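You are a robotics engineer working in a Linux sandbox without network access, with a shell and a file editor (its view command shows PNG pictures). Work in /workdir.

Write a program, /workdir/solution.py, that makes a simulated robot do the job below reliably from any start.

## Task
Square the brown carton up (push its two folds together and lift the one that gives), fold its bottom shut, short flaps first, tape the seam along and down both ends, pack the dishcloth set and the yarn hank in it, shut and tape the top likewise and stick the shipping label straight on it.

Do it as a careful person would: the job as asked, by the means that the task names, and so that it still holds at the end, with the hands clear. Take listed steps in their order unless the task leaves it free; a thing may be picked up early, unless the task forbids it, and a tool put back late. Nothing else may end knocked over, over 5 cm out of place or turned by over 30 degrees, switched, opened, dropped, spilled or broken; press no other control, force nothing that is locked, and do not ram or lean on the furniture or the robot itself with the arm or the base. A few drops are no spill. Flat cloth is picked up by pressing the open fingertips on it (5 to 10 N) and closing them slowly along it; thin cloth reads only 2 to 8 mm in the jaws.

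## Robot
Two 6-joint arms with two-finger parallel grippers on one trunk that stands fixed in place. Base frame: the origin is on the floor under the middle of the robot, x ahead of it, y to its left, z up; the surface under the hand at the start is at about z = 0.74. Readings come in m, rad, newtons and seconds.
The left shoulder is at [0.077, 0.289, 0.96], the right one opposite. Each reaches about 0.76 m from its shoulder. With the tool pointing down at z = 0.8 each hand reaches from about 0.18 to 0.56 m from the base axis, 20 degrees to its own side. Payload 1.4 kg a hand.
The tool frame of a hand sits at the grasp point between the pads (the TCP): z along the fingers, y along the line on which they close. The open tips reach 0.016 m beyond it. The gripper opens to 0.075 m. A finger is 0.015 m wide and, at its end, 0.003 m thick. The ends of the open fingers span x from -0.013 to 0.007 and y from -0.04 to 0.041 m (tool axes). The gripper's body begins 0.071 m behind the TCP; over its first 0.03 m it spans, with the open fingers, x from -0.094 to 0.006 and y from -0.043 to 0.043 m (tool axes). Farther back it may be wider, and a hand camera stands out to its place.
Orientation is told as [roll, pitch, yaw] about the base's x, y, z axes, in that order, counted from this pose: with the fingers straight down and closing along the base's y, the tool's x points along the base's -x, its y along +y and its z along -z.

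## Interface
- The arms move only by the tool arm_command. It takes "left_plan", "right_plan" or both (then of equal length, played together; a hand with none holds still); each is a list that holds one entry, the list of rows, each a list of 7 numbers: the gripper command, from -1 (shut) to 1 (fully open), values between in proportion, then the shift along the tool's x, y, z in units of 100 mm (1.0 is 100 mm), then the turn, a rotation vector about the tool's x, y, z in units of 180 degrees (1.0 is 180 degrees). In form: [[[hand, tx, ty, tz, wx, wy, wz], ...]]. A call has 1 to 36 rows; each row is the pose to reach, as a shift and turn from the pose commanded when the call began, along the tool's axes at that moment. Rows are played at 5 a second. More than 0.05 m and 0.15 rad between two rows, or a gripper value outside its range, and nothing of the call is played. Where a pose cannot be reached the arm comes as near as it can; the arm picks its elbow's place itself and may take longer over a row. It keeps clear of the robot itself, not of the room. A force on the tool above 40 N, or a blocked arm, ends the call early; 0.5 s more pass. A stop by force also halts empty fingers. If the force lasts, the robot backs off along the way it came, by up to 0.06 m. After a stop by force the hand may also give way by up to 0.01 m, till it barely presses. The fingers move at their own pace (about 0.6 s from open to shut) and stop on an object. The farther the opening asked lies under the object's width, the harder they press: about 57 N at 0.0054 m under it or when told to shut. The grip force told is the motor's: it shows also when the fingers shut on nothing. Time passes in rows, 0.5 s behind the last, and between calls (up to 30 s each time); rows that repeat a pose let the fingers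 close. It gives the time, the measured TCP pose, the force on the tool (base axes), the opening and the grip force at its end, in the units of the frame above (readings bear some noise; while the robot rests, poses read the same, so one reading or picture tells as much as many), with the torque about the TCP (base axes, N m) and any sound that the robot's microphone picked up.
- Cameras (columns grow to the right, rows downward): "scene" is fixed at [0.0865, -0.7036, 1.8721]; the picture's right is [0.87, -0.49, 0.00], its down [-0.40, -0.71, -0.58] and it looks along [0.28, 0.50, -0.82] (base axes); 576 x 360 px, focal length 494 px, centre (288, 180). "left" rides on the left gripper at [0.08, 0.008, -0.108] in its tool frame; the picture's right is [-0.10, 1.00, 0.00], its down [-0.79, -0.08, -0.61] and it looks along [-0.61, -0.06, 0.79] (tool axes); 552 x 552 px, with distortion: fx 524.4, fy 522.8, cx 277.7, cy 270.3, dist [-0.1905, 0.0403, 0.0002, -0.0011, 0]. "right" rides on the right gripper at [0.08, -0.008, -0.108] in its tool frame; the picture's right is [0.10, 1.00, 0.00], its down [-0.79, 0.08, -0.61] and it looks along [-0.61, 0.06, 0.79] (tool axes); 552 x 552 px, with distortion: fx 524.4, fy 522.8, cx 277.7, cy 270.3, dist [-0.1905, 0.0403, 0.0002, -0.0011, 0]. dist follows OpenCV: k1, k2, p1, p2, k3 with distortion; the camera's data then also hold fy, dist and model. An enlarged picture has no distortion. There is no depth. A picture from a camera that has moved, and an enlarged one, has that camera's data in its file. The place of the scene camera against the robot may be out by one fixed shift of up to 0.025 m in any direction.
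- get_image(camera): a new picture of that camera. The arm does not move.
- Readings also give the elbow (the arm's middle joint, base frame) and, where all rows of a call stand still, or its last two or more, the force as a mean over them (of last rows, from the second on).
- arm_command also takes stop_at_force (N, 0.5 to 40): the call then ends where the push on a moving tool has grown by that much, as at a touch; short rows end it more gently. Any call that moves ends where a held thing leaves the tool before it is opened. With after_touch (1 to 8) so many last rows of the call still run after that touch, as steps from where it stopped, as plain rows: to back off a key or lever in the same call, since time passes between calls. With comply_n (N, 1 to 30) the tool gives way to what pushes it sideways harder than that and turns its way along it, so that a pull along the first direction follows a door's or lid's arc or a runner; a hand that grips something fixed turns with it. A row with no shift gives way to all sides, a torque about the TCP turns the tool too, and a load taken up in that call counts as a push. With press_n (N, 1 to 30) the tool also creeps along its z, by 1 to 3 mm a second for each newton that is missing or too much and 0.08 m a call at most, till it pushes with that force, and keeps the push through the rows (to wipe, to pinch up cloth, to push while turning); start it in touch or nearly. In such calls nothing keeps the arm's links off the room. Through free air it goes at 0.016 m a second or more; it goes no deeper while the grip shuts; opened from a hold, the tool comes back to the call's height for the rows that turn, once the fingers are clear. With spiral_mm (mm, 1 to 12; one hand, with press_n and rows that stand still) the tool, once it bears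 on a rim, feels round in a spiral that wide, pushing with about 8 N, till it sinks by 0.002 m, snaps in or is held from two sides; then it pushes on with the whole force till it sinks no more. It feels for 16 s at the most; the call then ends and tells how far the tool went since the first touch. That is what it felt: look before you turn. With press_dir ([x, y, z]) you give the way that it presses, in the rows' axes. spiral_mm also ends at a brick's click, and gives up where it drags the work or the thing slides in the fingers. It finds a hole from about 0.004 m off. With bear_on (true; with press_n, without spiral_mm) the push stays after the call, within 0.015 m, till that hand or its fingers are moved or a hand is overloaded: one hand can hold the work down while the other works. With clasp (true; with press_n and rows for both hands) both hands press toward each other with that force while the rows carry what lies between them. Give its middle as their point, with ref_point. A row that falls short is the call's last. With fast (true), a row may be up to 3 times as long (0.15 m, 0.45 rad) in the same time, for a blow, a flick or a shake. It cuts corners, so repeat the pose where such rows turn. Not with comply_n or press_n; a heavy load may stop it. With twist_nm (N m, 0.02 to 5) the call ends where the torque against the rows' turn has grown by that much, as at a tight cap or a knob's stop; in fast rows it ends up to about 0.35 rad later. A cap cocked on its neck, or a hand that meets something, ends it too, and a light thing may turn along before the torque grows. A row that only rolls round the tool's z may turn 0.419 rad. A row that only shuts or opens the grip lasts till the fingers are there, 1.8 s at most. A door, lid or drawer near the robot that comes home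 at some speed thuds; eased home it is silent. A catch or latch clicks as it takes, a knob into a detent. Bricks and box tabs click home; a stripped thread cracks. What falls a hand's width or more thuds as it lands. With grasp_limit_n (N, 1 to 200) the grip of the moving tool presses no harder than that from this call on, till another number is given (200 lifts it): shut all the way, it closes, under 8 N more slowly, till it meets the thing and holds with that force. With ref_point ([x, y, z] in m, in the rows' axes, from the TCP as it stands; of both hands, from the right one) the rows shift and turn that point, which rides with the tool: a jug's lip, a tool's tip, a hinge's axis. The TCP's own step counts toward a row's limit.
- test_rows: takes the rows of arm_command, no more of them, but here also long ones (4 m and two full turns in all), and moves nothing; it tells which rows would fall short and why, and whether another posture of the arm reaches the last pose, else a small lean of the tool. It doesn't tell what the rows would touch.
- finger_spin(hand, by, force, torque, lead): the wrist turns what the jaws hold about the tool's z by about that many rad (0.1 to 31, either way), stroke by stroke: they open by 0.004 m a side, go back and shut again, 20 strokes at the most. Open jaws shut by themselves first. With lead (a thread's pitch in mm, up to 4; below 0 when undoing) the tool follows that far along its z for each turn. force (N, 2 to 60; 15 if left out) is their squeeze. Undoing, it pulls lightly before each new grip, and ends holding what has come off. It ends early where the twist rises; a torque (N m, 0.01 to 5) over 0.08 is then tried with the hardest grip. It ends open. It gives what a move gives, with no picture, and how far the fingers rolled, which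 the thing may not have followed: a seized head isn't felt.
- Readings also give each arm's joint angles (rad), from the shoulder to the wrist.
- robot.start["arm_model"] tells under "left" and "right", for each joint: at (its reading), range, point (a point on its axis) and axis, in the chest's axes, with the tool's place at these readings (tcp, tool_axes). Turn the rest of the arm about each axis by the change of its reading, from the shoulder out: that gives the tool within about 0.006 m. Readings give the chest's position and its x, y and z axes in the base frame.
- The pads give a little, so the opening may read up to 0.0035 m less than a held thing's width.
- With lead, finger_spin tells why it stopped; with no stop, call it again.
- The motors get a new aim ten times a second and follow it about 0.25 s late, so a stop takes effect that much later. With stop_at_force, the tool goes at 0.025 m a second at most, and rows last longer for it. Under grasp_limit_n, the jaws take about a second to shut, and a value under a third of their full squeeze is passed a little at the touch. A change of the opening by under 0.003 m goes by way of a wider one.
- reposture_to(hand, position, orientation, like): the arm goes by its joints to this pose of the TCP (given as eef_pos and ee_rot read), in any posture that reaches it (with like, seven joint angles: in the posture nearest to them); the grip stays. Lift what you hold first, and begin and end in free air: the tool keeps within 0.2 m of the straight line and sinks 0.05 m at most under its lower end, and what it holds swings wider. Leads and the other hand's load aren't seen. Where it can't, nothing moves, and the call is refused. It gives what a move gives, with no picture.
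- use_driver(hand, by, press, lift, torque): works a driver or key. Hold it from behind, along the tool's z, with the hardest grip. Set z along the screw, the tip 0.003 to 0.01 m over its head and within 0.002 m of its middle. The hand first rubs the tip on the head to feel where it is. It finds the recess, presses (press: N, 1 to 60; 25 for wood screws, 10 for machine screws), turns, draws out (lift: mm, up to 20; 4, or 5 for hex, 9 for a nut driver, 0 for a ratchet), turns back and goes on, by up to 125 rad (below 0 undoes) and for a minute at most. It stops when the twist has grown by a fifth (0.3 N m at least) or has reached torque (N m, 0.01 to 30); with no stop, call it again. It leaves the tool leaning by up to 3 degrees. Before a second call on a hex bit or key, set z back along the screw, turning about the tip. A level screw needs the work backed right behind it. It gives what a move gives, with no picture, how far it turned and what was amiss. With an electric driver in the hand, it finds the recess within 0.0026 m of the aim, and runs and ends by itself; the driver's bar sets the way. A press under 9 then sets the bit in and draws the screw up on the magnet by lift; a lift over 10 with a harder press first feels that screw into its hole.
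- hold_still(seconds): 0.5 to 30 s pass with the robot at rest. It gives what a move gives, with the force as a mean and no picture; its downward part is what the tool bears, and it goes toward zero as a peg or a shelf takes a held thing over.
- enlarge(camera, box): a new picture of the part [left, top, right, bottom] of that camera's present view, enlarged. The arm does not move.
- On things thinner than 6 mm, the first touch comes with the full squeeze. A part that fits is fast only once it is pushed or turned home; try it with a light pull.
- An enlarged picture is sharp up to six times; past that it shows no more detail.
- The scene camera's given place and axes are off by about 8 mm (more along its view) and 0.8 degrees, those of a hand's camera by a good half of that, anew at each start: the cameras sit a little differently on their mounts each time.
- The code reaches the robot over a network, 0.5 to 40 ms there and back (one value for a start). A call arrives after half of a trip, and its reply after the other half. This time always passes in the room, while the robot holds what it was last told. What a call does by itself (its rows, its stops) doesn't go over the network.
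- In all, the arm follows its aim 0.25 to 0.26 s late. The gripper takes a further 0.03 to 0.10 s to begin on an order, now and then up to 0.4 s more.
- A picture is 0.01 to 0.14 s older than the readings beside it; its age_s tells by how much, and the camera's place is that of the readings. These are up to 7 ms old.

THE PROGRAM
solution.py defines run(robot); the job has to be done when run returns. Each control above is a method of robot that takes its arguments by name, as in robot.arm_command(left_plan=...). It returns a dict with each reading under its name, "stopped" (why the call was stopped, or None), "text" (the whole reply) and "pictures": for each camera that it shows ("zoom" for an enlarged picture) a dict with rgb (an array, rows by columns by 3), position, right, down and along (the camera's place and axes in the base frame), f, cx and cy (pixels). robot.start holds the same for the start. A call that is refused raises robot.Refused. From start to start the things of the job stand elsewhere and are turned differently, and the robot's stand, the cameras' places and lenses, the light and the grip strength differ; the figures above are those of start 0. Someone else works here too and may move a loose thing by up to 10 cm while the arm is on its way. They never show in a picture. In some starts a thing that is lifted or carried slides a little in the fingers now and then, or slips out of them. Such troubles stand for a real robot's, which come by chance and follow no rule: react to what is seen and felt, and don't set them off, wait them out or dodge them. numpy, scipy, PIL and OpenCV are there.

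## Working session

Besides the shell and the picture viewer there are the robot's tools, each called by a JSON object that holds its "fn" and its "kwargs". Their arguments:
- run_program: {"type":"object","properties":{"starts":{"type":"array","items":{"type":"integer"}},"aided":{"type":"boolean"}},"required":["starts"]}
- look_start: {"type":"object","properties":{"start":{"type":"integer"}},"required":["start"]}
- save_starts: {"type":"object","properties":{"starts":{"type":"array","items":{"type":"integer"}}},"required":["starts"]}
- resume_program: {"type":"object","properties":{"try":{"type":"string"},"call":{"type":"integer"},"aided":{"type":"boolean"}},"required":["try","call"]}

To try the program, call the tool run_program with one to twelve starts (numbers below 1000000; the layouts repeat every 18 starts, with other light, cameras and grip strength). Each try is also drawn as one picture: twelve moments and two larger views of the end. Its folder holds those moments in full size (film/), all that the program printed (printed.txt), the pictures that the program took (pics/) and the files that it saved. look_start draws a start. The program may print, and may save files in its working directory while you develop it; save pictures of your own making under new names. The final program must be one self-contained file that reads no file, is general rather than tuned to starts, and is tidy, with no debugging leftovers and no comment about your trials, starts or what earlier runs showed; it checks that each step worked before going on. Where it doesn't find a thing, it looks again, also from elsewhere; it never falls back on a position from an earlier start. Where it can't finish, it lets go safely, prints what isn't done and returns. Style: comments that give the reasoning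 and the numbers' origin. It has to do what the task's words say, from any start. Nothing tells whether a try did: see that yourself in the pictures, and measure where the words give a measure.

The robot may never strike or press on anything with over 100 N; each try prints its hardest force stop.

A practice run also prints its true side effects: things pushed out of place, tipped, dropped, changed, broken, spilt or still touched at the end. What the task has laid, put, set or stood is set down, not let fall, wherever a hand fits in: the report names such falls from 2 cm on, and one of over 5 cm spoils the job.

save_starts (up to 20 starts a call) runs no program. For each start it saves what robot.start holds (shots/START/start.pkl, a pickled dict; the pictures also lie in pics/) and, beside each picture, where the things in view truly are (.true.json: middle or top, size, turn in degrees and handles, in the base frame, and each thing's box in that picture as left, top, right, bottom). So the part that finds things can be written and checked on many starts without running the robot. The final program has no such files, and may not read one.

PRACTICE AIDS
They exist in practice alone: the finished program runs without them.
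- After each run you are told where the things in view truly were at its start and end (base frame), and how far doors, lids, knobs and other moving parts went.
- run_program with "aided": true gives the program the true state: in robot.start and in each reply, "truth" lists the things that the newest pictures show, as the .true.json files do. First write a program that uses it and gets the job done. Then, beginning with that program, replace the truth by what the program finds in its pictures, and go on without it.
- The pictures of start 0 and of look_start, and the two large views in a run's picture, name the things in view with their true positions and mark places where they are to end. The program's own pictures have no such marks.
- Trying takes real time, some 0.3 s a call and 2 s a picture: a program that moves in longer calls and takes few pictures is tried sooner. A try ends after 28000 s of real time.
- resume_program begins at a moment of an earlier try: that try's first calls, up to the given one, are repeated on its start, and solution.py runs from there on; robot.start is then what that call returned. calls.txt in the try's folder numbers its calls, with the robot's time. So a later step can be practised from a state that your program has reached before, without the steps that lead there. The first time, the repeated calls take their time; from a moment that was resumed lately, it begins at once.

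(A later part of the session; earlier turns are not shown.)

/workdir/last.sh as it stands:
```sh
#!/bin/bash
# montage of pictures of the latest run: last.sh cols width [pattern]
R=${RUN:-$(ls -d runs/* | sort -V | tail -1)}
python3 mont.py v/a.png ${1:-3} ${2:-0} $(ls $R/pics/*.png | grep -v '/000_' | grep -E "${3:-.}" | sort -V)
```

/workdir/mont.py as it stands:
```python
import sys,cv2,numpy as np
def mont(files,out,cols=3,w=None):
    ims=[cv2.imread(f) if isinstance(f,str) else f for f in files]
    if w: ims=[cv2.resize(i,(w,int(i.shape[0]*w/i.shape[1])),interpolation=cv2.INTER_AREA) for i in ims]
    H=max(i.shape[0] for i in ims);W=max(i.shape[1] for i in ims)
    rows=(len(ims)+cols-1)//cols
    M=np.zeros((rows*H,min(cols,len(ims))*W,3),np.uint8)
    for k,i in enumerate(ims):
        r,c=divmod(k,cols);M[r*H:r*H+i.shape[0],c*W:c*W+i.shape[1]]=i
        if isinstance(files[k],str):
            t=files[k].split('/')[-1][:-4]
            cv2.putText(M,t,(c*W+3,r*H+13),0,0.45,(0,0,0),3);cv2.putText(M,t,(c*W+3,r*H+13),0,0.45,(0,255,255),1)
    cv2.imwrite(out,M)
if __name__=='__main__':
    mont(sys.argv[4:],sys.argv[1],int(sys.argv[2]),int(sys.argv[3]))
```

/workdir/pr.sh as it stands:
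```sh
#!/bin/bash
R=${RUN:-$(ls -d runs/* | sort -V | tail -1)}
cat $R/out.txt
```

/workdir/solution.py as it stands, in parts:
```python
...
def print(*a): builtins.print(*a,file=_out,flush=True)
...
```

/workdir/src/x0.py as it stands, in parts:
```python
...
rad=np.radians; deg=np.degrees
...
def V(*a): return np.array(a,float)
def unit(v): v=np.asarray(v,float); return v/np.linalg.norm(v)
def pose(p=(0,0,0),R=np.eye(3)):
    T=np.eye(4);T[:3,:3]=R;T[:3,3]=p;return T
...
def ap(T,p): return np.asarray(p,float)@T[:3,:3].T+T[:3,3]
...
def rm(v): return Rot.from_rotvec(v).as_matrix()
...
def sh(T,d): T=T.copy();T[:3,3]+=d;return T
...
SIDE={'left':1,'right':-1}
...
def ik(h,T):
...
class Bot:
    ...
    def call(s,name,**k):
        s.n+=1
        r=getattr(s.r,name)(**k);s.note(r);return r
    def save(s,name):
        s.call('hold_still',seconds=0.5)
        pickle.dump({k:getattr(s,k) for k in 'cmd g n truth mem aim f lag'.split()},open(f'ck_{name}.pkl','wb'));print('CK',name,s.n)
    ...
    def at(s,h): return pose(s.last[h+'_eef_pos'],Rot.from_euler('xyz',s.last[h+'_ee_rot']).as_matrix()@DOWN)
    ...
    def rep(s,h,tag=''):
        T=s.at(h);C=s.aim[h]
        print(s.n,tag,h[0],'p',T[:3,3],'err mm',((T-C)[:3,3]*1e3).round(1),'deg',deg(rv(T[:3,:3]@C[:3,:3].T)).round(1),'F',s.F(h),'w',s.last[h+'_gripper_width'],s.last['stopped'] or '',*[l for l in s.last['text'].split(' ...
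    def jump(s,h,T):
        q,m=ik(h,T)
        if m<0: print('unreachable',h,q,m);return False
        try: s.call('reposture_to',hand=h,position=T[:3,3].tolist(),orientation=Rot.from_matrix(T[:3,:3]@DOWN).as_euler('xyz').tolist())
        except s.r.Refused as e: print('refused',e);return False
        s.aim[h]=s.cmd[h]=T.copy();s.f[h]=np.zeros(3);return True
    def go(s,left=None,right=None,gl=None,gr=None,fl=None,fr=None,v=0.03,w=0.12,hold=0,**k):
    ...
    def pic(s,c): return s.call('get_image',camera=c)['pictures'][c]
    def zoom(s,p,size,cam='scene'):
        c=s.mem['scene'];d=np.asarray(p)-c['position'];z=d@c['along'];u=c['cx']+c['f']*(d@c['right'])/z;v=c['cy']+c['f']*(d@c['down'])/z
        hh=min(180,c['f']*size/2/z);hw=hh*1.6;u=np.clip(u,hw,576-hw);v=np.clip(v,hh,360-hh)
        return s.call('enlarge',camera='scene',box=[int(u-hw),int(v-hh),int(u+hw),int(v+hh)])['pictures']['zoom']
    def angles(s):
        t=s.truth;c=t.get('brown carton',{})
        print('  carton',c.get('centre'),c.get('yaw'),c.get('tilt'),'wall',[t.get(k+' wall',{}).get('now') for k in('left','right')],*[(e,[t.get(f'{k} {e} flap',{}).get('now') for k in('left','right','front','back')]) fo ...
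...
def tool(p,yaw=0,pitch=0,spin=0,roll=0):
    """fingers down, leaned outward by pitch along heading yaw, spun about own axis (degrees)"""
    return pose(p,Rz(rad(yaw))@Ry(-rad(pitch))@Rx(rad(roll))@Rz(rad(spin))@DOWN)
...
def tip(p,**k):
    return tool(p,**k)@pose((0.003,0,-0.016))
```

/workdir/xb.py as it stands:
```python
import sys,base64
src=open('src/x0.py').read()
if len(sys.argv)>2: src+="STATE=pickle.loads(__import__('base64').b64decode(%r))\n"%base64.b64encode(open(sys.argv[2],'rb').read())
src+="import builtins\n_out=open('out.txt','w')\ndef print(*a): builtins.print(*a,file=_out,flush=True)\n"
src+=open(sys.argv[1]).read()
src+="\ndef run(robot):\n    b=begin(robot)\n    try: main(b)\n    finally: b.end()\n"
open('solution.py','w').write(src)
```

```bash
cd /workdir; ./pr.sh | cut -c1-130; ./last.sh 4 500
```

```text
17 14 r p [ 0.438  -0.0958  0.7886] err mm [-17.    7.4   3. ] deg [-0.1  4.3  0.8] F [  0.4 -22.8   1.7] w 0.0 
  carton [0.464, 0.165, 0.742] -94.0 0 wall [13.8, 13.8] ('bottom', [0.0, -0.0, 0.0, 0.0]) ('top', [0.0, None, 0.0, 0.0])
18 20 r p [ 0.4359 -0.0561  0.8216] err mm [-19.1  42.3  21.2] deg [6.3 2.1 3.9] F [ 1.1 -3.3  0.5] w 0.0 
  carton [0.458, 0.125, 0.754] -92.0 5 wall [42.8, 42.8] ('bottom', [0.0, 0.0, 0.4, 0.0]) ('top', [0.0, None, 0.0, 0.1])
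19 28 r p [ 0.4429 -0.0537  0.836 ] err mm [-12.1  36.   16.8] deg [6.2 0.9 3.3] F [ 0.2 -1.4 -0.1] w 0.0 
  carton [0.455, 0.127, 0.762] -90.0 10 wall [37.2, 37.2] ('bottom', [0.0, 0.0, 0.4, 0.0]) ('top', [0.0, None, 0.0, 0.1])
20 38 r p [ 0.4458 -0.0511  0.8479] err mm [-9.2 24.3  7.4] deg [3.4 1.  2.3] F [-0.2 -0.5 -0.9] w 0.0 
  carton [0.457, 0.136, 0.772] -90.0 15 wall [27.0, 27.0] ('bottom', [0.0, 0.0, 0.4, 0.0]) ('top', [0.0, None, 0.0, 0.1])
21 50 r p [ 0.4483 -0.0403  0.8628] err mm [-6.7 13.5  0.7] deg [1.7 0.9 1.4] F [ 1.   0.4 -2.1] w 0.0 
  carton [0.457, 0.144, 0.778] -90.0 19 wall [24.8, 24.8] ('bottom', [0.0, 0.0, 0.4, 0.0]) ('top', [0.0, None, 0.0, 0.1])
22 70 r p [ 0.453  -0.0069  0.89  ] err mm [-2.   3.1  3.5] deg [1.4 0.4 0.6] F [ 0.2 -1.9  0.8] w 0.0 
  carton [0.459, 0.151, 0.782] -89.0 22 wall [34.6, 34.6] ('bottom', [0.0, 0.0, 0.4, 0.0]) ('top', [0.0, None, 0.0, 0.1])
23 90 r p [0.4511 0.0449 0.8988] err mm [-3.9  6.2  4.5] deg [ 0.1 -0.7  0.7] F [-2.3 -1.7  0.3] w 0.0 
  carton [0.46, 0.173, 0.804] -89.0 34 wall [26.9, 26.9] ('bottom', [0.0, 0.0, 0.4, 0.0]) ('top', [0.0, None, 0.0, 0.1])
CK b 24
  carton [0.461, 0.159, 0.77] -88.0 15 wall [24.2, 24.2] ('bottom', [0.0, 0.0, 0.4, 0.1]) ('top', [0.0, None, 0.0, 0.1])
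  carton [0.461, 0.159, 0.77] -88.0 15 wall [24.2, 24.2] ('bottom', [0.0, 0.0, 0.4, 0.1]) ('top', [0.0, 0.5, 0.0, 0.1])
  carton [0.461, 0.159, 0.77] -88.0 15 wall [24.2, 24.2] ('bottom', [0.0, 0.0, 0.4, 0.1]) ('top', [0.0, 0.5, 0.0, 0.1])
  carton [0.461, 0.177, 0.803] -88.0 34 wall [28.6, 28.6] ('bottom', [0.0, 0.0, 0.4, 0.1]) ('top', [0.0, 0.7, 0.0, 0.1])
29 105 r p [0.4564 0.0666 0.8687] err mm [ 1.4 -3.3 -1.5] deg [-0.9 -0.2 -0.6] F [-2.1 -2.4  0.5] w 0.0 
  carton [0.461, 0.166, 0.778] -88.0 19 wall [25.1, 25.1] ('bottom', [0.0, 0.0, 0.4, 0.1]) ('top', [0.0, 0.7, 0.1, 0.1])
  carton [0.461, 0.184, 0.812] -88.0 39 wall [26.4, 26.4] ('bottom', [0.0, 0.0, 0.4, 0.1]) ('top', [0.0, 0.7, 0.1, 0.1])
32 120 r p [0.4557 0.0979 0.8615] err mm [ 0.7 -1.4  2.3] deg [ 0.  -0.2 -0.2] F [-5.1 -3.7  0. ] w 0.0 
  carton [0.462, 0.166, 0.78] -87.0 20 wall [23.3, 23.3] ('bottom', [0.0, 0.0, 0.4, 0.1]) ('top', [0.0, 0.7, 0.1, 0.1])
```

View /workdir/v/a.png

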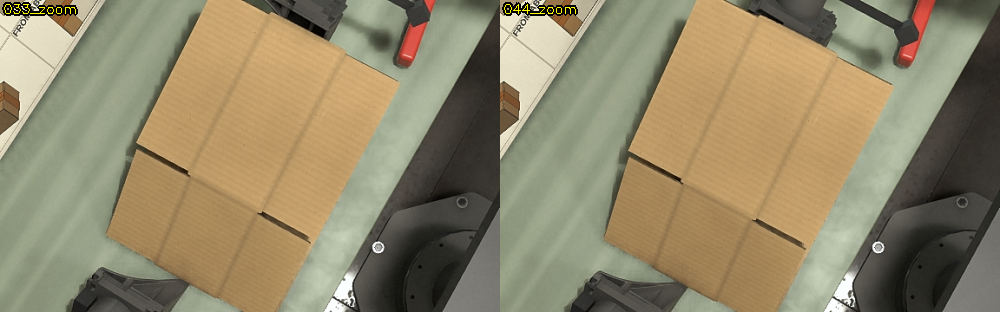

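```bash
cd /workdir; cat > exp/e2.py <<'E'
def main(b):
    x=0.463;y0=0
    b.go(gr=-1,gl=-1)
    L=lambda y,z,r=50:tip((x,y+y0,TZ+z),roll=-r)
    R=lambda y,z,r=0:tip((x,y+y0,TZ+z),roll=r)
    def arc(a): a=rad(a);return R(0.055-.15*np.cos(a)-.004,.15*np.sin(a)-.005)
    b.go(L(0.295,0.12,0),R(-.115,.12,0))
    b.go(L(0.295,0.03),R(-0.115,0.03))
    b.go(L(0.295,0.002),R(-0.115,0.002),v=0.008,fl=(0,0,-2),fr=(0,0,-2))
    hl,hr=[(b.at(h)-b.aim[h])[2,3]+.002 for h in SIDE];print(hl,hr)
    b.go(L(0.276,hl),R(-0.098,hr),v=0.003);b.rep('left');b.rep('right')
    for f,a in ((6,2),(10,8),(14,8),(18,8),(22,8),(26,8),(31,8)):
        b.go(right=arc(a),v=.004,fl=(0,-f,0),fr=(0,f,0),hold=1);b.rep('right',(f,b.truth['left wall']['now'],b.truth['brown carton']['tilt']))
        if b.truth['left wall']['now']>5: break
    for a,f in ((14,12),(25,8),(40,5),(60,4),(90,3),(108,3)):
        b.go(right=arc(a),v=0.01,fr=(0,f,-1),fl=(0,-f,-1));b.rep('right',a);b.angles()
    b.go(right=[arc(90),arc(70)]);b.angles();b.call('hold_still',seconds=5);b.angles()
    b.go([L(.34,.05),L(.36,.2,0)],[R(-.06,.2),R(-.15,.2)]);b.zoom((x,0.15,0.8),0.4);b.angles();b.save('a')
    # back bottom flap: hinge along y on top
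    c=b.truth['back wall']['centre']
    def fl(a,r=.05): a=rad(a);return tip((c[0]-.0505-r*np.cos(a)-.008*np.sin(a),c[1],c[2]+.002-r*np.sin(a)),yaw=0,pitch=min(deg(a)*.7,65) if a>0 else 0)
    b.go(right=sh(fl(0),V(0,-.15,.05)));b.go(right=fl(-20))
    for top in (45,90,115):
        b.go(right=[fl(a) for a in np.linspace(0,top,5)],v=.01);b.rep('right',top);b.angles()
        b.go(right=[fl(a) for a in np.linspace(top,0,5)],v=.015);b.angles()
    b.zoom((x,0.15,0.8),0.4);b.call('hold_still',seconds=10);b.angles()
E
python3 xb.py exp/e2.py
```

```text
(no output)
```

{"fn": "run_program", "kwargs": {"starts": [4], "aided": true}}

```text
start 4: the program ran to its end; ended at 64 s after 30 calls; force stops 0; side effects: none; picture: runs/013_start4/film.png
truly, at the start (base frame, m): brown carton middle [0.463, 0.165, 0.742], turned -90.0 degrees; dishcloth set middle [0.412, 0.483, 0.765], turned -130.0 degrees; brown carton inside top [0.418, 0.165, 0.818], turned -90.0 degrees; yarn hank middle [0.565, 0.487, 0.766], turned -111.0 degrees; shipping label middle [0.588, -0.26, 0.815], turned -90.0 degrees; brown carton back bottom flap middle [0.374, 0.015, 0.751], turned to 0.0 degrees (shut 90.0, open 0.0); brown carton left bottom flap middle [0.378, 0.2, 0.748], turned to 0.0 degrees (shut 90.0, open 0.0); brown carton front bottom flap middle [0.374, 0.165, 0.742], turned to 0.0 degrees (shut 90.0, open 0.0); brown carton left wall middle [0.463, 0.2, 0.748], turned to 2.0 degrees (shut 90.0, open 0.0); brown carton back wall middle [0.463, 0.015, 0.751], turned to 178.0 degrees (shut 90.0, open 0.0); brown carton left top flap middle [0.548, 0.2, 0.748], turned to 0.0 degrees (shut 90.0, open 0.0); brown carton front top flap middle [0.552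, 0.165, 0.742], turned to 0.0 degrees (shut 90.0, open 0.0); brown carton back top flap middle [0.552, 0.015, 0.751], turned to 0.0 degrees (shut 90.0, open 0.0); red tape gun middle [0.397, -0.284, 0.769], turned -80.0 degrees
truly, at the end (base frame, m): brown carton middle [0.483, 0.185, 0.742], turned -89.0 degrees; dishcloth set middle [0.412, 0.483, 0.765], turned -130.0 degrees; brown carton inside top [0.439, 0.184, 0.818], turned -89.0 degrees; yarn hank middle [0.565, 0.487, 0.766], turned -111.0 degrees; shipping label middle [0.588, -0.26, 0.815], turned -90.0 degrees; brown carton back bottom flap middle [0.397, 0.038, 0.783], turned to 0.5 degrees (shut 90.0, open 0.0); brown carton right bottom flap middle [0.402, 0.0, 0.76], turned to -0.0 degrees (shut 90.0, open 0.0); brown carton back wall middle [0.486, 0.04, 0.783], turned to 165.6 degrees (shut 90.0, open 0.0); brown carton front bottom flap middle [0.394, 0.183, 0.742], turned to 0.3 degrees (shut 90.0, open 0.0); brown carton left bottom flap middle [0.398, 0.221, 0.764], turned to 0.0 degrees (shut 90.0, open 0.0); brown carton back top flap middle [0.575, 0.041, 0.783], turned to 0.0 degrees (shut 90.0, open 0.0); brown carton left wall middle [0.483, 0.223, 0.764], turned to 14.4 degrees (shut 90.0, open 0.0); brown carton left top flap middle [0.567, 0.224, 0.764], turned to 0.0 degrees (shut 90.0, open 0.0); brown carton front top flap middle [0.572, 0.187, 0.742], turned to 0.8 degrees (shut 90.0, open 0.0); red tape gun middle [0.397, -0.284, 0.769], turned -80.0 degrees; label feeder middle [0.614, -0.26, 0.777], turned -90.0 degrees
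truly, parts that move: brown carton back bottom flap turns from 90 (shut) to 0 (open) degrees: 0 at the start, 0 to 0.5 on the way, 0.5 at the end; brown carton left bottom flap turns from 90 (shut) to 0 (open) degrees: 0 at the start, 0 to 0 on the way, 0 at the end; brown carton front bottom flap turns from 90 (shut) to 0 (open) degrees: 0 at the start, 0 to 0.3 on the way, 0.3 at the end; brown carton left wall turns from 90 (shut) to 0 (open) degrees: 2 at the start, 2 to 97.5 on the way, 14.4 at the end; brown carton back wall turns from 90 (shut) to 0 (open) degrees: 178 at the start, 82.5 to 178 on the way, 165.6 at the end; brown carton left top flap turns from 90 (shut) to 0 (open) degrees: 0 at the start, 0 to 0 on the way, 0 at the end; brown carton front top flap turns from 90 (shut) to 0 (open) degrees: 0 at the start, 0 to 0.9 on the way, 0.8 at the end; brown carton back top flap turns from 90 (shut) to 0 (open) degrees: 0 at the start, 0 to 0 on the way, 0 at the end
```

```bash
cd /workdir; ./pr.sh | cut -c1-130; ./last.sh 4 500
```

```text
0.0009153982450154068 0.0003999999999999542
5  l p [0.4611 0.2924 0.7526] err mm [1.1 4.1 1.4] deg [ 0.3 -0.3  0.4] F [ 2.4  2.1 -0.2] w 0.0 
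5  r p [ 0.4599 -0.0994  0.7574] err mm [-0.1 -1.4  1. ] deg [-1.1 -0.4  0.1] F [-3.1 -1.4 -0.4] w 0.0 
6 (6, 2.0, 0) r p [ 0.4586 -0.0968  0.758 ] err mm [-1.4  2.1  1.8] deg [-0.6 -0.2  0.2] F [-1.9 -5.9 -0.7] w 0.0 
7 (10, 2.0, 1) r p [ 0.4543 -0.0964  0.7681] err mm [-5.7  1.1 -3.8] deg [-0.9  1.   0. ] F [-0.8 -8.4 -0.9] w 0.0 
8 (14, 2.0, 2) r p [ 0.4532 -0.0945  0.7706] err mm [-6.8  3.  -1.3] deg [-0.8  1.1 -0.1] F [  0.2 -11.8  -1. ] w 0.0 
9 (18, 6.7, 0) r p [ 0.4528 -0.0927  0.771 ] err mm [-7.2  4.8 -0.9] deg [-0.6  1.1 -0.5] F [ -2.2 -16.1  -0.8] w 0.0 
10 14 r p [ 0.455  -0.0929  0.785 ] err mm [-5.   1.6 -2.3] deg [-0.8  0.8 -0.5] F [ -1.3 -10.5  -0.2] w 0.0 
  carton [0.464, 0.164, 0.745] -91.0 2 wall [8.0, None] ('bottom', [0.0, None, 0.0, 0.0]) ('top', [0.0, None, 0.1, 0.0])
11 25 r p [ 0.4544 -0.0906  0.8101] err mm [-5.6 -5.7 -4.3] deg [-1.7  0.9 -0.4] F [-0.1 -8.9 -0.2] w 0.0 
  carton [0.464, 0.164, 0.752] -91.0 6 wall [8.0, None] ('bottom', [0.0, None, 0.0, 0.0]) ('top', [0.0, None, 0.1, 0.0])
12 40 r p [ 0.4552 -0.0818  0.8491] err mm [ -4.8 -17.9   1.7] deg [-3.8  1.  -0.4] F [-4.2 -9.2  1.5] w 0.0 
  carton [0.464, 0.166, 0.765] -91.0 12 wall [8.0, None] ('bottom', [0.0, None, 0.0, 0.0]) ('top', [0.0, None, 0.1, 0.0])
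WARN unreachable right [0.5562 1.2605 0.2402 1.6409 1.5708 0.5562] -0.11762845928389942
13 60 r p [ 0.4655 -0.0635  0.8865] err mm [  5.5 -39.5   5.6] deg [-5.3 -3.1  0. ] F [ -0.7 -10.6   3.8] w 0.0 
  carton [0.468, 0.17, 0.77] -89.0 15 wall [15.8, None] ('bottom', [0.0, None, 0.0, 0.0]) ('top', [0.0, None, 0.1, 0.0])
WARN unreachable right [0.6689 1.2502 0.2402 1.6512 1.5708 0.6689] -0.5905766341376517
14 90 r p [0.4381 0.0273 0.8976] err mm [-21.9 -23.7  -3.4] deg [ 3.2 -6.9 -0.3] F [-0.1 -3.5  2.4] w 0.0 
  carton [0.457, 0.166, 0.742] -95.0 0 wall [81.8, None] ('bottom', [0.0, None, 0.2, 0.0]) ('top', [0.0, None, 0.1, 0.0])
WARN unreachable right [0.73   1.2774 0.2402 1.624  1.5708 0.73  ] -0.8530222695006107
15 108 r p [0.4109 0.0585 0.8703] err mm [-49.1 -38.9 -23.4] deg [ 3.  -3.9 -0.3] F [-1.1 -2.5  1.3] w 0.0 
  carton [0.448, 0.165, 0.743] -99.0 1 wall [97.5, None] ('bottom', [0.0, None, 0.2, 0.0]) ('top', [0.0, None, 0.1, 0.0])
WARN unreachable right [0.5937 1.2484 0.2402 1.653  1.5708 0.5937] -0.27449686432554965
  carton [0.473, 0.161, 0.748] -87.0 3 wall [70.7, None] ('bottom', [0.0, None, 0.2, 0.0]) ('top', [0.0, None, 0.2, 0.0])
  carton [0.473, 0.161, 0.748] -87.0 3 wall [70.8, None] ('bottom', [0.0, None, 0.2, 0.0]) ('top', [0.0, None, 0.2, 0.0])
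WARN unreachable right [0.3258 0.9016 0.6176 1.6223 1.5708 0.3258] -0.086306862883883
  carton [0.475, 0.177, 0.742] -88.0 0 wall [36.6, None] ('bottom', [0.0, None, 0.3, 0.0]) ('top', [0.0, None, 0.9, 0.0])
CK a 20
23 45 r p [0.3743 0.0561 0.8114] err mm [-2.3 -0.9 -2.3] deg [-0.5  0.1 -0.2] F [ 1.5  3.7 -0.9] w 0.0 
  carton [0.478, 0.181, 0.742] -89.0 0 wall [18.1, None] ('bottom', [0.0, None, 0.3, 0.4]) ('top', [0.0, None, 0.9, 0.0])
  carton [0.478, 0.181, 0.742] -89.0 0 wall [18.9, None] ('bottom', [0.0, None, 0.3, 0.4]) ('top', [0.0, None, 0.9, 0.0])
25 90 r p [0.4043 0.0564 0.792 ] err mm [-0.6 -0.6  0.4] deg [-0.   0.   0.1] F [1.2 1.1 0.6] w 0.0 
  carton [0.483, 0.184, 0.742] -88.0 0 wall [13.1, None] ('bottom', [0.0, None, 0.3, 0.5]) ('top', [0.0, None, 0.9, 0.0])
  carton [0.482, 0.184, 0.742] -89.0 0 wall [15.2, None] ('bottom', [0.0, None, 0.3, 0.5]) ('top', [0.0, None, 0.8, 0.0])
27 115 r p [0.4268 0.0547 0.7952] err mm [ 0.2 -2.3 -0.5] deg [-0.3  0.4 -0.3] F [-1.2 -0.6  1.7] w 0.0 
  carton [0.486, 0.185, 0.742] -88.0 0 wall [14.5, None] ('bottom', [0.0, None, 0.3, 0.5]) ('top', [0.0, None, 0.8, 0.0])
  carton [0.483, 0.185, 0.742] -89.0 0 wall [14.4, None] ('bottom', [0.0, None, 0.3, 0.5]) ('top', [0.0, None, 0.8, 0.0])
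  carton [0.483, 0.185, 0.742] -89.0 0 wall [14.4, None] ('bottom', [0.0, None, 0.3, 0.5]) ('top', [0.0, None, 0.8, 0.0])
```

View /workdir/v/a.png

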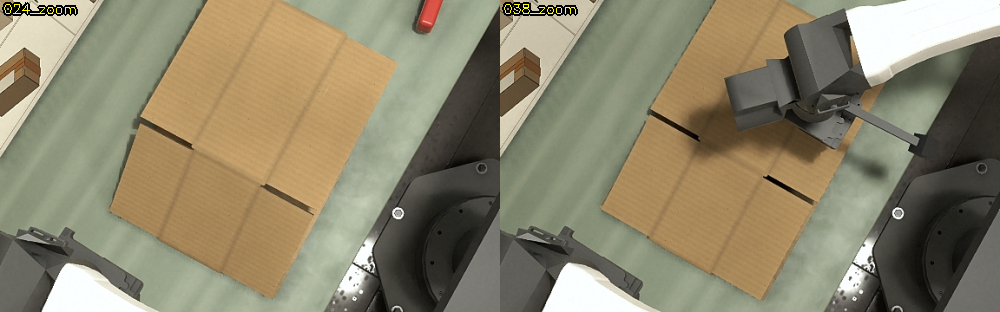

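```bash
cd /workdir; cat >> src/x0.py <<'E'
def reach(h,T,margin=0.15):
    """lean the tool away from the shoulder about its tip till it is reachable"""
    p=ap(T,(-.003,0,.016));d=p-V(.06,.3*SIDE[h],0);ax=unit(V(d[1],-d[0],0))
    for a in range(0,70,2):
        R=rm(ax*rad(a));U=pose(p+R@(T[:3,3]-p),R@T[:3,:3])
        if ik(h,U)[1]>margin: return U
    return T
E
cat > exp/e2.py <<'E'
def main(b):
    x=0.463;y0=0
    b.go(gr=-1,gl=-1)
    L=lambda y,z,r=50:tip((x,y+y0,TZ+z),roll=-r)
    R=lambda y,z,r=0:reach('right',tip((x,y+y0,TZ+z),roll=r))
    def arc(a,r=.15): a=rad(a);return R(0.055-r*np.cos(a)-.004,r*np.sin(a)-.005)
    b.go(L(0.295,0.12,0),R(-.115,.12,0))
    b.go(L(0.295,0.03),R(-0.115,0.03))
    b.go(L(0.295,0.002),R(-0.115,0.002),v=0.008,fl=(0,0,-2),fr=(0,0,-2))
    hl,hr=[(b.at(h)-b.aim[h])[2,3]+.002 for h in SIDE];print(hl,hr)
    b.go(L(0.276,hl),R(-0.098,hr),v=0.003)
    for f,a in ((6,2),(14,8),(20,8)):
        b.go(right=arc(a),v=.004,fl=(0,-f,0),fr=(0,f,0),hold=1)
    for a,f in ((14,16),(25,10),(40,6),(60,4),(90,3)):
        u=unit(V(0,.22+.15*np.cos(rad(a)),-.15*np.sin(rad(a))))
        b.go(right=arc(a),v=0.01,fr=f*u,fl=(0,-f*u[1],-1));b.rep('right',a);b.angles()
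    b.save('sq')
    b.go(left=L(.276,.001,64))
    for top in (110,130):
        b.go(right=[arc(a,.14) for a in np.linspace(90,top,4)],v=.01,fr=(0,2,0));b.rep('right',top);b.angles()
        b.go(right=[arc(a,.14) for a in np.linspace(top,40,7)],v=.012);b.angles();b.call('hold_still',seconds=3);b.angles()
        b.go(right=[arc(a,.14) for a in np.linspace(40,90,4)],v=.012,fr=(0,3,-1));b.angles()
    b.zoom((x,0.15,0.8),0.4)
E
python3 xb.py exp/e2.py
```

```text
(no output)
```

{"fn": "run_program", "kwargs": {"starts": [4], "aided": true}}

```text
start 4: the program ran to its end; ended at 49 s after 24 calls; force stops 0; side effects: parcel right is still touched; parcel left is still touched; order hank is still touched; picture: runs/014_start4/film.png
truly, at the start (base frame, m): brown carton middle [0.463, 0.165, 0.742], turned -90.0 degrees; dishcloth set middle [0.412, 0.483, 0.765], turned -130.0 degrees; brown carton inside top [0.418, 0.165, 0.818], turned -90.0 degrees; yarn hank middle [0.565, 0.487, 0.766], turned -111.0 degrees; shipping label middle [0.588, -0.26, 0.815], turned -90.0 degrees; brown carton back bottom flap middle [0.374, 0.015, 0.751], turned to 0.0 degrees (shut 90.0, open 0.0); brown carton left bottom flap middle [0.378, 0.2, 0.748], turned to 0.0 degrees (shut 90.0, open 0.0); brown carton front bottom flap middle [0.374, 0.165, 0.742], turned to 0.0 degrees (shut 90.0, open 0.0); brown carton left wall middle [0.463, 0.2, 0.748], turned to 2.0 degrees (shut 90.0, open 0.0); brown carton back wall middle [0.463, 0.015, 0.751], turned to 178.0 degrees (shut 90.0, open 0.0); brown carton left top flap middle [0.548, 0.2, 0.748], turned to 0.0 degrees (shut 90.0, open 0.0); brown carton front top flap middle [0.552,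 0.165, 0.742], turned to 0.0 degrees (shut 90.0, open 0.0); brown carton back top flap middle [0.552, 0.015, 0.751], turned to 0.0 degrees (shut 90.0, open 0.0); red tape gun middle [0.397, -0.284, 0.769], turned -80.0 degrees
truly, at the end (base frame, m): brown carton middle [0.467, 0.165, 0.744], turned -97.0 degrees; dishcloth set middle [0.412, 0.483, 0.765], turned -130.0 degrees; brown carton inside top [0.422, 0.172, 0.821], turned -97.0 degrees; yarn hank middle [0.563, 0.493, 0.766], turned -111.0 degrees; shipping label middle [0.588, -0.26, 0.815], turned -90.0 degrees; brown carton left wall middle [0.481, 0.283, 0.818], turned to 94.1 degrees (shut 90.0, open 0.0); brown carton right wall middle [0.454, 0.061, 0.823], turned to 94.1 degrees (shut 90.0, open 0.0); brown carton right bottom flap middle [0.37, 0.071, 0.823], turned to -0.1 degrees (shut 90.0, open 0.0); brown carton left bottom flap middle [0.396, 0.293, 0.818], turned to 0.0 degrees (shut 90.0, open 0.0); brown carton left top flap middle [0.565, 0.273, 0.818], turned to 1.1 degrees (shut 90.0, open 0.0); brown carton right top flap middle [0.538, 0.051, 0.823], turned to -0.0 degrees (shut 90.0, open 0.0); brown carton back wall middle [0.468, 0.179, 0.897], turned to 85.9 degrees (shut 90.0, open 0.0); brown carton back bottom flap middle [0.38, 0.19, 0.897], turned to 0.0 degrees (shut 90.0, open 0.0); brown carton back top flap middle [0.556, 0.169, 0.897], turned to -0.6 degrees (shut 90.0, open 0.0); brown carton front bottom flap middle [0.378, 0.176, 0.745], turned to 1.2 degrees (shut 90.0, open 0.0); brown carton front top flap middle [0.555, 0.155, 0.744], turned to 0.1 degrees (shut 90.0, open 0.0)
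truly, parts that move: brown carton back bottom flap turns from 90 (shut) to 0 (open) degrees: 0 at the start, 0 to 0 on the way, 0 at the end; brown carton left bottom flap turns from 90 (shut) to 0 (open) degrees: 0 at the start, 0 to 0 on the way, 0 at the end; brown carton front bottom flap turns from 90 (shut) to 0 (open) degrees: 0 at the start, 0 to 2.6 on the way, 1.2 at the end; brown carton left wall turns from 90 (shut) to 0 (open) degrees: 2 at the start, 2 to 135 on the way, 94.1 at the end; brown carton back wall turns from 90 (shut) to 0 (open) degrees: 178 at the start, 45 to 178 on the way, 85.9 at the end; brown carton left top flap turns from 90 (shut) to 0 (open) degrees: 0 at the start, 0 to 3.2 on the way, 1.1 at the end; brown carton front top flap turns from 90 (shut) to 0 (open) degrees: 0 at the start, 0 to 0.1 on the way, 0.1 at the end; brown carton back top flap turns from 90 (shut) to 0 (open) degrees: 0 at the start, -0.6 to 0 on the way, -0.6 at the end
```

```bash
cd /workdir; ./pr.sh | cut -c1-130
```

```text
0.0013153982450154738 9.999999999998725e-05
9 14 r p [ 0.4517 -0.0907  0.7834] err mm [-8.3  3.8 -3.9] deg [-0.5  1.4 -0.2] F [ -1.2 -12.2   0.3] w 0.0 
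  carton [0.463, 0.164, 0.742] -91.0 0 wall [11.5, None] ('bottom', [0.0, None, 0.1, 0.0]) ('top', [0.0, None, 0.0, 0.0])
10 25 r p [ 0.4532 -0.0885  0.8089] err mm [-6.8 -3.6 -5.5] deg [-1.2  1.3 -0.2] F [ 2.7 -7.1  0.3] w 0.0 
  carton [0.463, 0.164, 0.748] -91.0 3 wall [13.7, None] ('bottom', [0.0, None, 0.1, 0.0]) ('top', [0.0, None, 0.0, 0.0])
11 40 r p [ 0.4533 -0.0805  0.8461] err mm [ -6.7 -16.6  -1.3] deg [-3.8  1.4 -0.2] F [-4.5 -9.8  0.5] w 0.0 
  carton [0.463, 0.166, 0.76] -91.0 9 wall [13.3, None] ('bottom', [0.0, None, 0.1, 0.0]) ('top', [0.0, None, 0.0, 0.0])
12 60 r p [ 0.4469 -0.066   0.8752] err mm [-11.3 -40.8  -5.2] deg [-8.5  3.4 -0.6] F [ 3.9 -7.5  3.9] w 0.0 
  carton [0.461, 0.172, 0.768] -92.0 14 wall [13.8, None] ('bottom', [0.0, None, 0.0, 0.0]) ('top', [0.0, None, 0.0, 0.0])
13 90 r p [0.4556 0.0507 0.9038] err mm [-0.8  2.9  4.3] deg [ 0.3 -0.6  0.3] F [3.1 0.8 1.3] w 0.0 
  carton [0.463, 0.169, 0.744] -91.0 0 wall [89.8, None] ('bottom', [0.0, None, 0.1, 0.0]) ('top', [0.0, None, 0.1, 0.0])
CK sq 14
16 110 r p [0.451  0.0967 0.883 ] err mm [-4.5  2.3  2.7] deg [0.2 0.6 0.5] F [-2.  -4.2  0.4] w 0.0 
  carton [0.471, 0.168, 0.75] -94.0 3 wall [113.9, None] ('bottom', [0.0, None, 1.1, 0.0]) ('top', [0.0, None, 0.1, 0.0])
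  carton [0.478, 0.167, 0.748] -92.0 3 wall [44.2, None] ('bottom', [0.0, None, 1.1, 0.0]) ('top', [0.0, None, 0.1, 0.0])
  carton [0.478, 0.166, 0.748] -92.0 3 wall [44.2, None] ('bottom', [0.0, None, 1.1, 0.0]) ('top', [0.0, None, 0.1, 0.0])
  carton [0.474, 0.167, 0.749] -94.0 4 wall [96.1, None] ('bottom', [0.0, None, 1.0, 0.0]) ('top', [0.0, None, 0.1, 0.0])
20 130 r p [0.4508 0.1323 0.8616] err mm [-4.3 -3.3  6.2] deg [-0.5  1.1  0.1] F [-3.9 -7.3  1.4] w 0.0 
  carton [0.471, 0.167, 0.753] -95.0 5 wall [135.0, None] ('bottom', [0.0, None, 2.6, 0.0]) ('top', [3.2, None, 0.1, -0.6])
  carton [0.471, 0.161, 0.742] -95.0 0 wall [76.0, None] ('bottom', [0.0, None, 1.2, 0.0]) ('top', [1.1, None, 0.1, -0.6])
  carton [0.471, 0.161, 0.742] -95.0 0 wall [76.0, None] ('bottom', [0.0, None, 1.2, 0.0]) ('top', [1.1, None, 0.1, -0.6])
  carton [0.467, 0.165, 0.744] -97.0 1 wall [94.1, None] ('bottom', [0.0, None, 1.2, 0.0]) ('top', [1.1, None, 0.1, -0.6])
```

```bash
cd /workdir
cat > exp/e1.py <<'E'
def main(b):
    b.go(tool((.3,.3,.98)),tool((0.25,-0.05,0.98)))
    b.zoom((.397,-.284,.78),.26);b.zoom((.39,-.39,.78),.12)
    for T in (tool((0.33,-0.40,0.90),0,0),tool((0.42,-0.40,0.84),0,-12),tool((0.36,-0.5,0.82),0,0,0,55),tool((0.30,-0.40,0.9),0,25)):
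        if b.jump('right',T):
            b.call('enlarge',camera='right',box=[120,60,420,360])
    for T in (tool((0.33,-0.29,1.0),0,10),):
        if b.jump('right',T): b.pic('right')
E
python3 xb.py exp/e1.py
```

```text
(no output)
```

{"fn": "run_program", "kwargs": {"starts": [4], "aided": true}}

```text
start 4: the program ran to its end; ended at 6 s after 11 calls; force stops 0; side effects: none; picture: runs/015_start4/film.png
truly, at the start (base frame, m): brown carton middle [0.463, 0.165, 0.742], turned -90.0 degrees; dishcloth set middle [0.412, 0.483, 0.765], turned -130.0 degrees; brown carton inside top [0.418, 0.165, 0.818], turned -90.0 degrees; yarn hank middle [0.565, 0.487, 0.766], turned -111.0 degrees; shipping label middle [0.588, -0.26, 0.815], turned -90.0 degrees; brown carton back bottom flap middle [0.374, 0.015, 0.751], turned to 0.0 degrees (shut 90.0, open 0.0); brown carton left bottom flap middle [0.378, 0.2, 0.748], turned to 0.0 degrees (shut 90.0, open 0.0); brown carton front bottom flap middle [0.374, 0.165, 0.742], turned to 0.0 degrees (shut 90.0, open 0.0); brown carton left wall middle [0.463, 0.2, 0.748], turned to 2.0 degrees (shut 90.0, open 0.0); brown carton back wall middle [0.463, 0.015, 0.751], turned to 178.0 degrees (shut 90.0, open 0.0); brown carton left top flap middle [0.548, 0.2, 0.748], turned to 0.0 degrees (shut 90.0, open 0.0); brown carton front top flap middle [0.552, 0.165, 0.742], turned to 0.0 degrees (shut 90.0, open 0.0); brown carton back top flap middle [0.552, 0.015, 0.751], turned to 0.0 degrees (shut 90.0, open 0.0); red tape gun middle [0.397, -0.284, 0.769], turned -80.0 degrees
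truly, at the end (base frame, m): brown carton middle [0.463, 0.165, 0.742], turned -90.0 degrees; dishcloth set middle [0.412, 0.483, 0.765], turned -130.0 degrees; brown carton inside top [0.418, 0.165, 0.818], turned -90.0 degrees; yarn hank middle [0.565, 0.487, 0.766], turned -111.0 degrees; shipping label middle [0.588, -0.26, 0.815], turned -90.0 degrees; red tape gun middle [0.397, -0.284, 0.769], turned -80.0 degrees; brown carton left bottom flap middle [0.378, 0.2, 0.748], turned to 0.0 degrees (shut 90.0, open 0.0); brown carton front bottom flap middle [0.374, 0.165, 0.742], turned to 0.0 degrees (shut 90.0, open 0.0); brown carton left wall middle [0.463, 0.2, 0.748], turned to 2.0 degrees (shut 90.0, open 0.0); brown carton left top flap middle [0.548, 0.2, 0.748], turned to 0.0 degrees (shut 90.0, open 0.0); label feeder middle [0.614, -0.26, 0.777], turned -90.0 degrees; brown carton front top flap middle [0.552, 0.165, 0.742], turned to 0.0 degrees (shut 90.0, open 0.0); brown carton back bottom flap middle [0.374, 0.015, 0.751], turned to 0.0 degrees (shut 90.0, open 0.0); brown carton right bottom flap middle [0.378, -0.02, 0.744], turned to -0.0 degrees (shut 90.0, open 0.0); brown carton right wall middle [0.463, -0.02, 0.744], turned to 2.0 degrees (shut 90.0, open 0.0); brown carton back wall middle [0.463, 0.015, 0.751], turned to 178.0 degrees (shut 90.0, open 0.0)
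truly, parts that move: brown carton back bottom flap turns from 90 (shut) to 0 (open) degrees: 0 at the start, 0 to 0 on the way, 0 at the end; brown carton left bottom flap turns from 90 (shut) to 0 (open) degrees: 0 at the start, 0 to 0 on the way, 0 at the end; brown carton front bottom flap turns from 90 (shut) to 0 (open) degrees: 0 at the start, 0 to 0 on the way, 0 at the end; brown carton left wall turns from 90 (shut) to 0 (open) degrees: 2 at the start, 2 to 2 on the way, 2 at the end; brown carton back wall turns from 90 (shut) to 0 (open) degrees: 178 at the start, 178 to 178 on the way, 178 at the end; brown carton left top flap turns from 90 (shut) to 0 (open) degrees: 0 at the start, 0 to 0 on the way, 0 at the end; brown carton front top flap turns from 90 (shut) to 0 (open) degrees: 0 at the start, 0 to 0 on the way, 0 at the end; brown carton back top flap turns from 90 (shut) to 0 (open) degrees: 0 at the start, 0 to 0 on the way, 0 at the end
```

```bash
cd /workdir; ./pr.sh | cut -c1-130; cat > ortho.py <<'E'
import json,cv2,numpy as np
def load(f):
    c={k:np.array(v) if isinstance(v,list) else v for k,v in json.load(open(f[:-4]+'.json')).items()};c['bgr']=cv2.imread(f);c['rgb']=c['bgr'][...,::-1].copy();return c
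def proj(c,P):
    d=np.asarray(P)-c['position'];z=d@c['along'];x=d@c['right']/z;y=d@c['down']/z
    if c.get('dist') is not None:
        k1,k2,p1,p2,k3=c['dist'];r=x*x+y*y;s=1+k1*r+k2*r*r;x,y=x*s+2*p1*x*y+p2*(r+2*x*x),y*s+p1*(r+2*y*y)+2*p2*x*y
    return np.stack([c['cx']+c['f']*x,c['cy']+c.get('fy',c['f'])*y],-1)
def ortho(c,x0,x1,y0,y1,z,res=.0005,grid=.02):
    X,Y=np.meshgrid(np.arange(x1,x0,-res),np.arange(y1,y0,-res),indexing='ij')
    uv=proj(c,np.stack([X,Y,X*0+z],-1)).astype(np.float32);o=cv2.remap(c['bgr'],uv[...,0],uv[...,1],1)
    if grid:
      g=o.copy()
      for x in np.arange(x1,x0,-grid): r=int(round((x1-x)/res));cv2.line(g,(0,r),(9999,r),(255,255,0));cv2.putText(g,'%d'%round(x*1e3),(0,r+10),0,.35,(0,0,0))
      for y in np.arange(y1,y0,-grid): r=int(round((y1-y)/res));cv2.line(g,(r,0),(r,9999),(255,255,0));cv2.putText(g,'%d'%round(y*1e3),(r,o.shape[0]-4),0,.35,(0,0,0))
      o=cv2.addWeighted(o,.4,g,.6,0)
    return o
E
./last.sh 4 450; python3 -c "
from ortho import *
import glob
f=sorted(glob.glob('runs/015*/pics/*zoom.png'))
cv2.imwrite('v/b.png',ortho(load(f[0]),.32,.50,-.48,-.12,.795,.0004))"
```

```text
unreachable right [-0.774   1.4524  0.4515  2.0222  0.9449 -1.0401] -0.48616600431405876
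```

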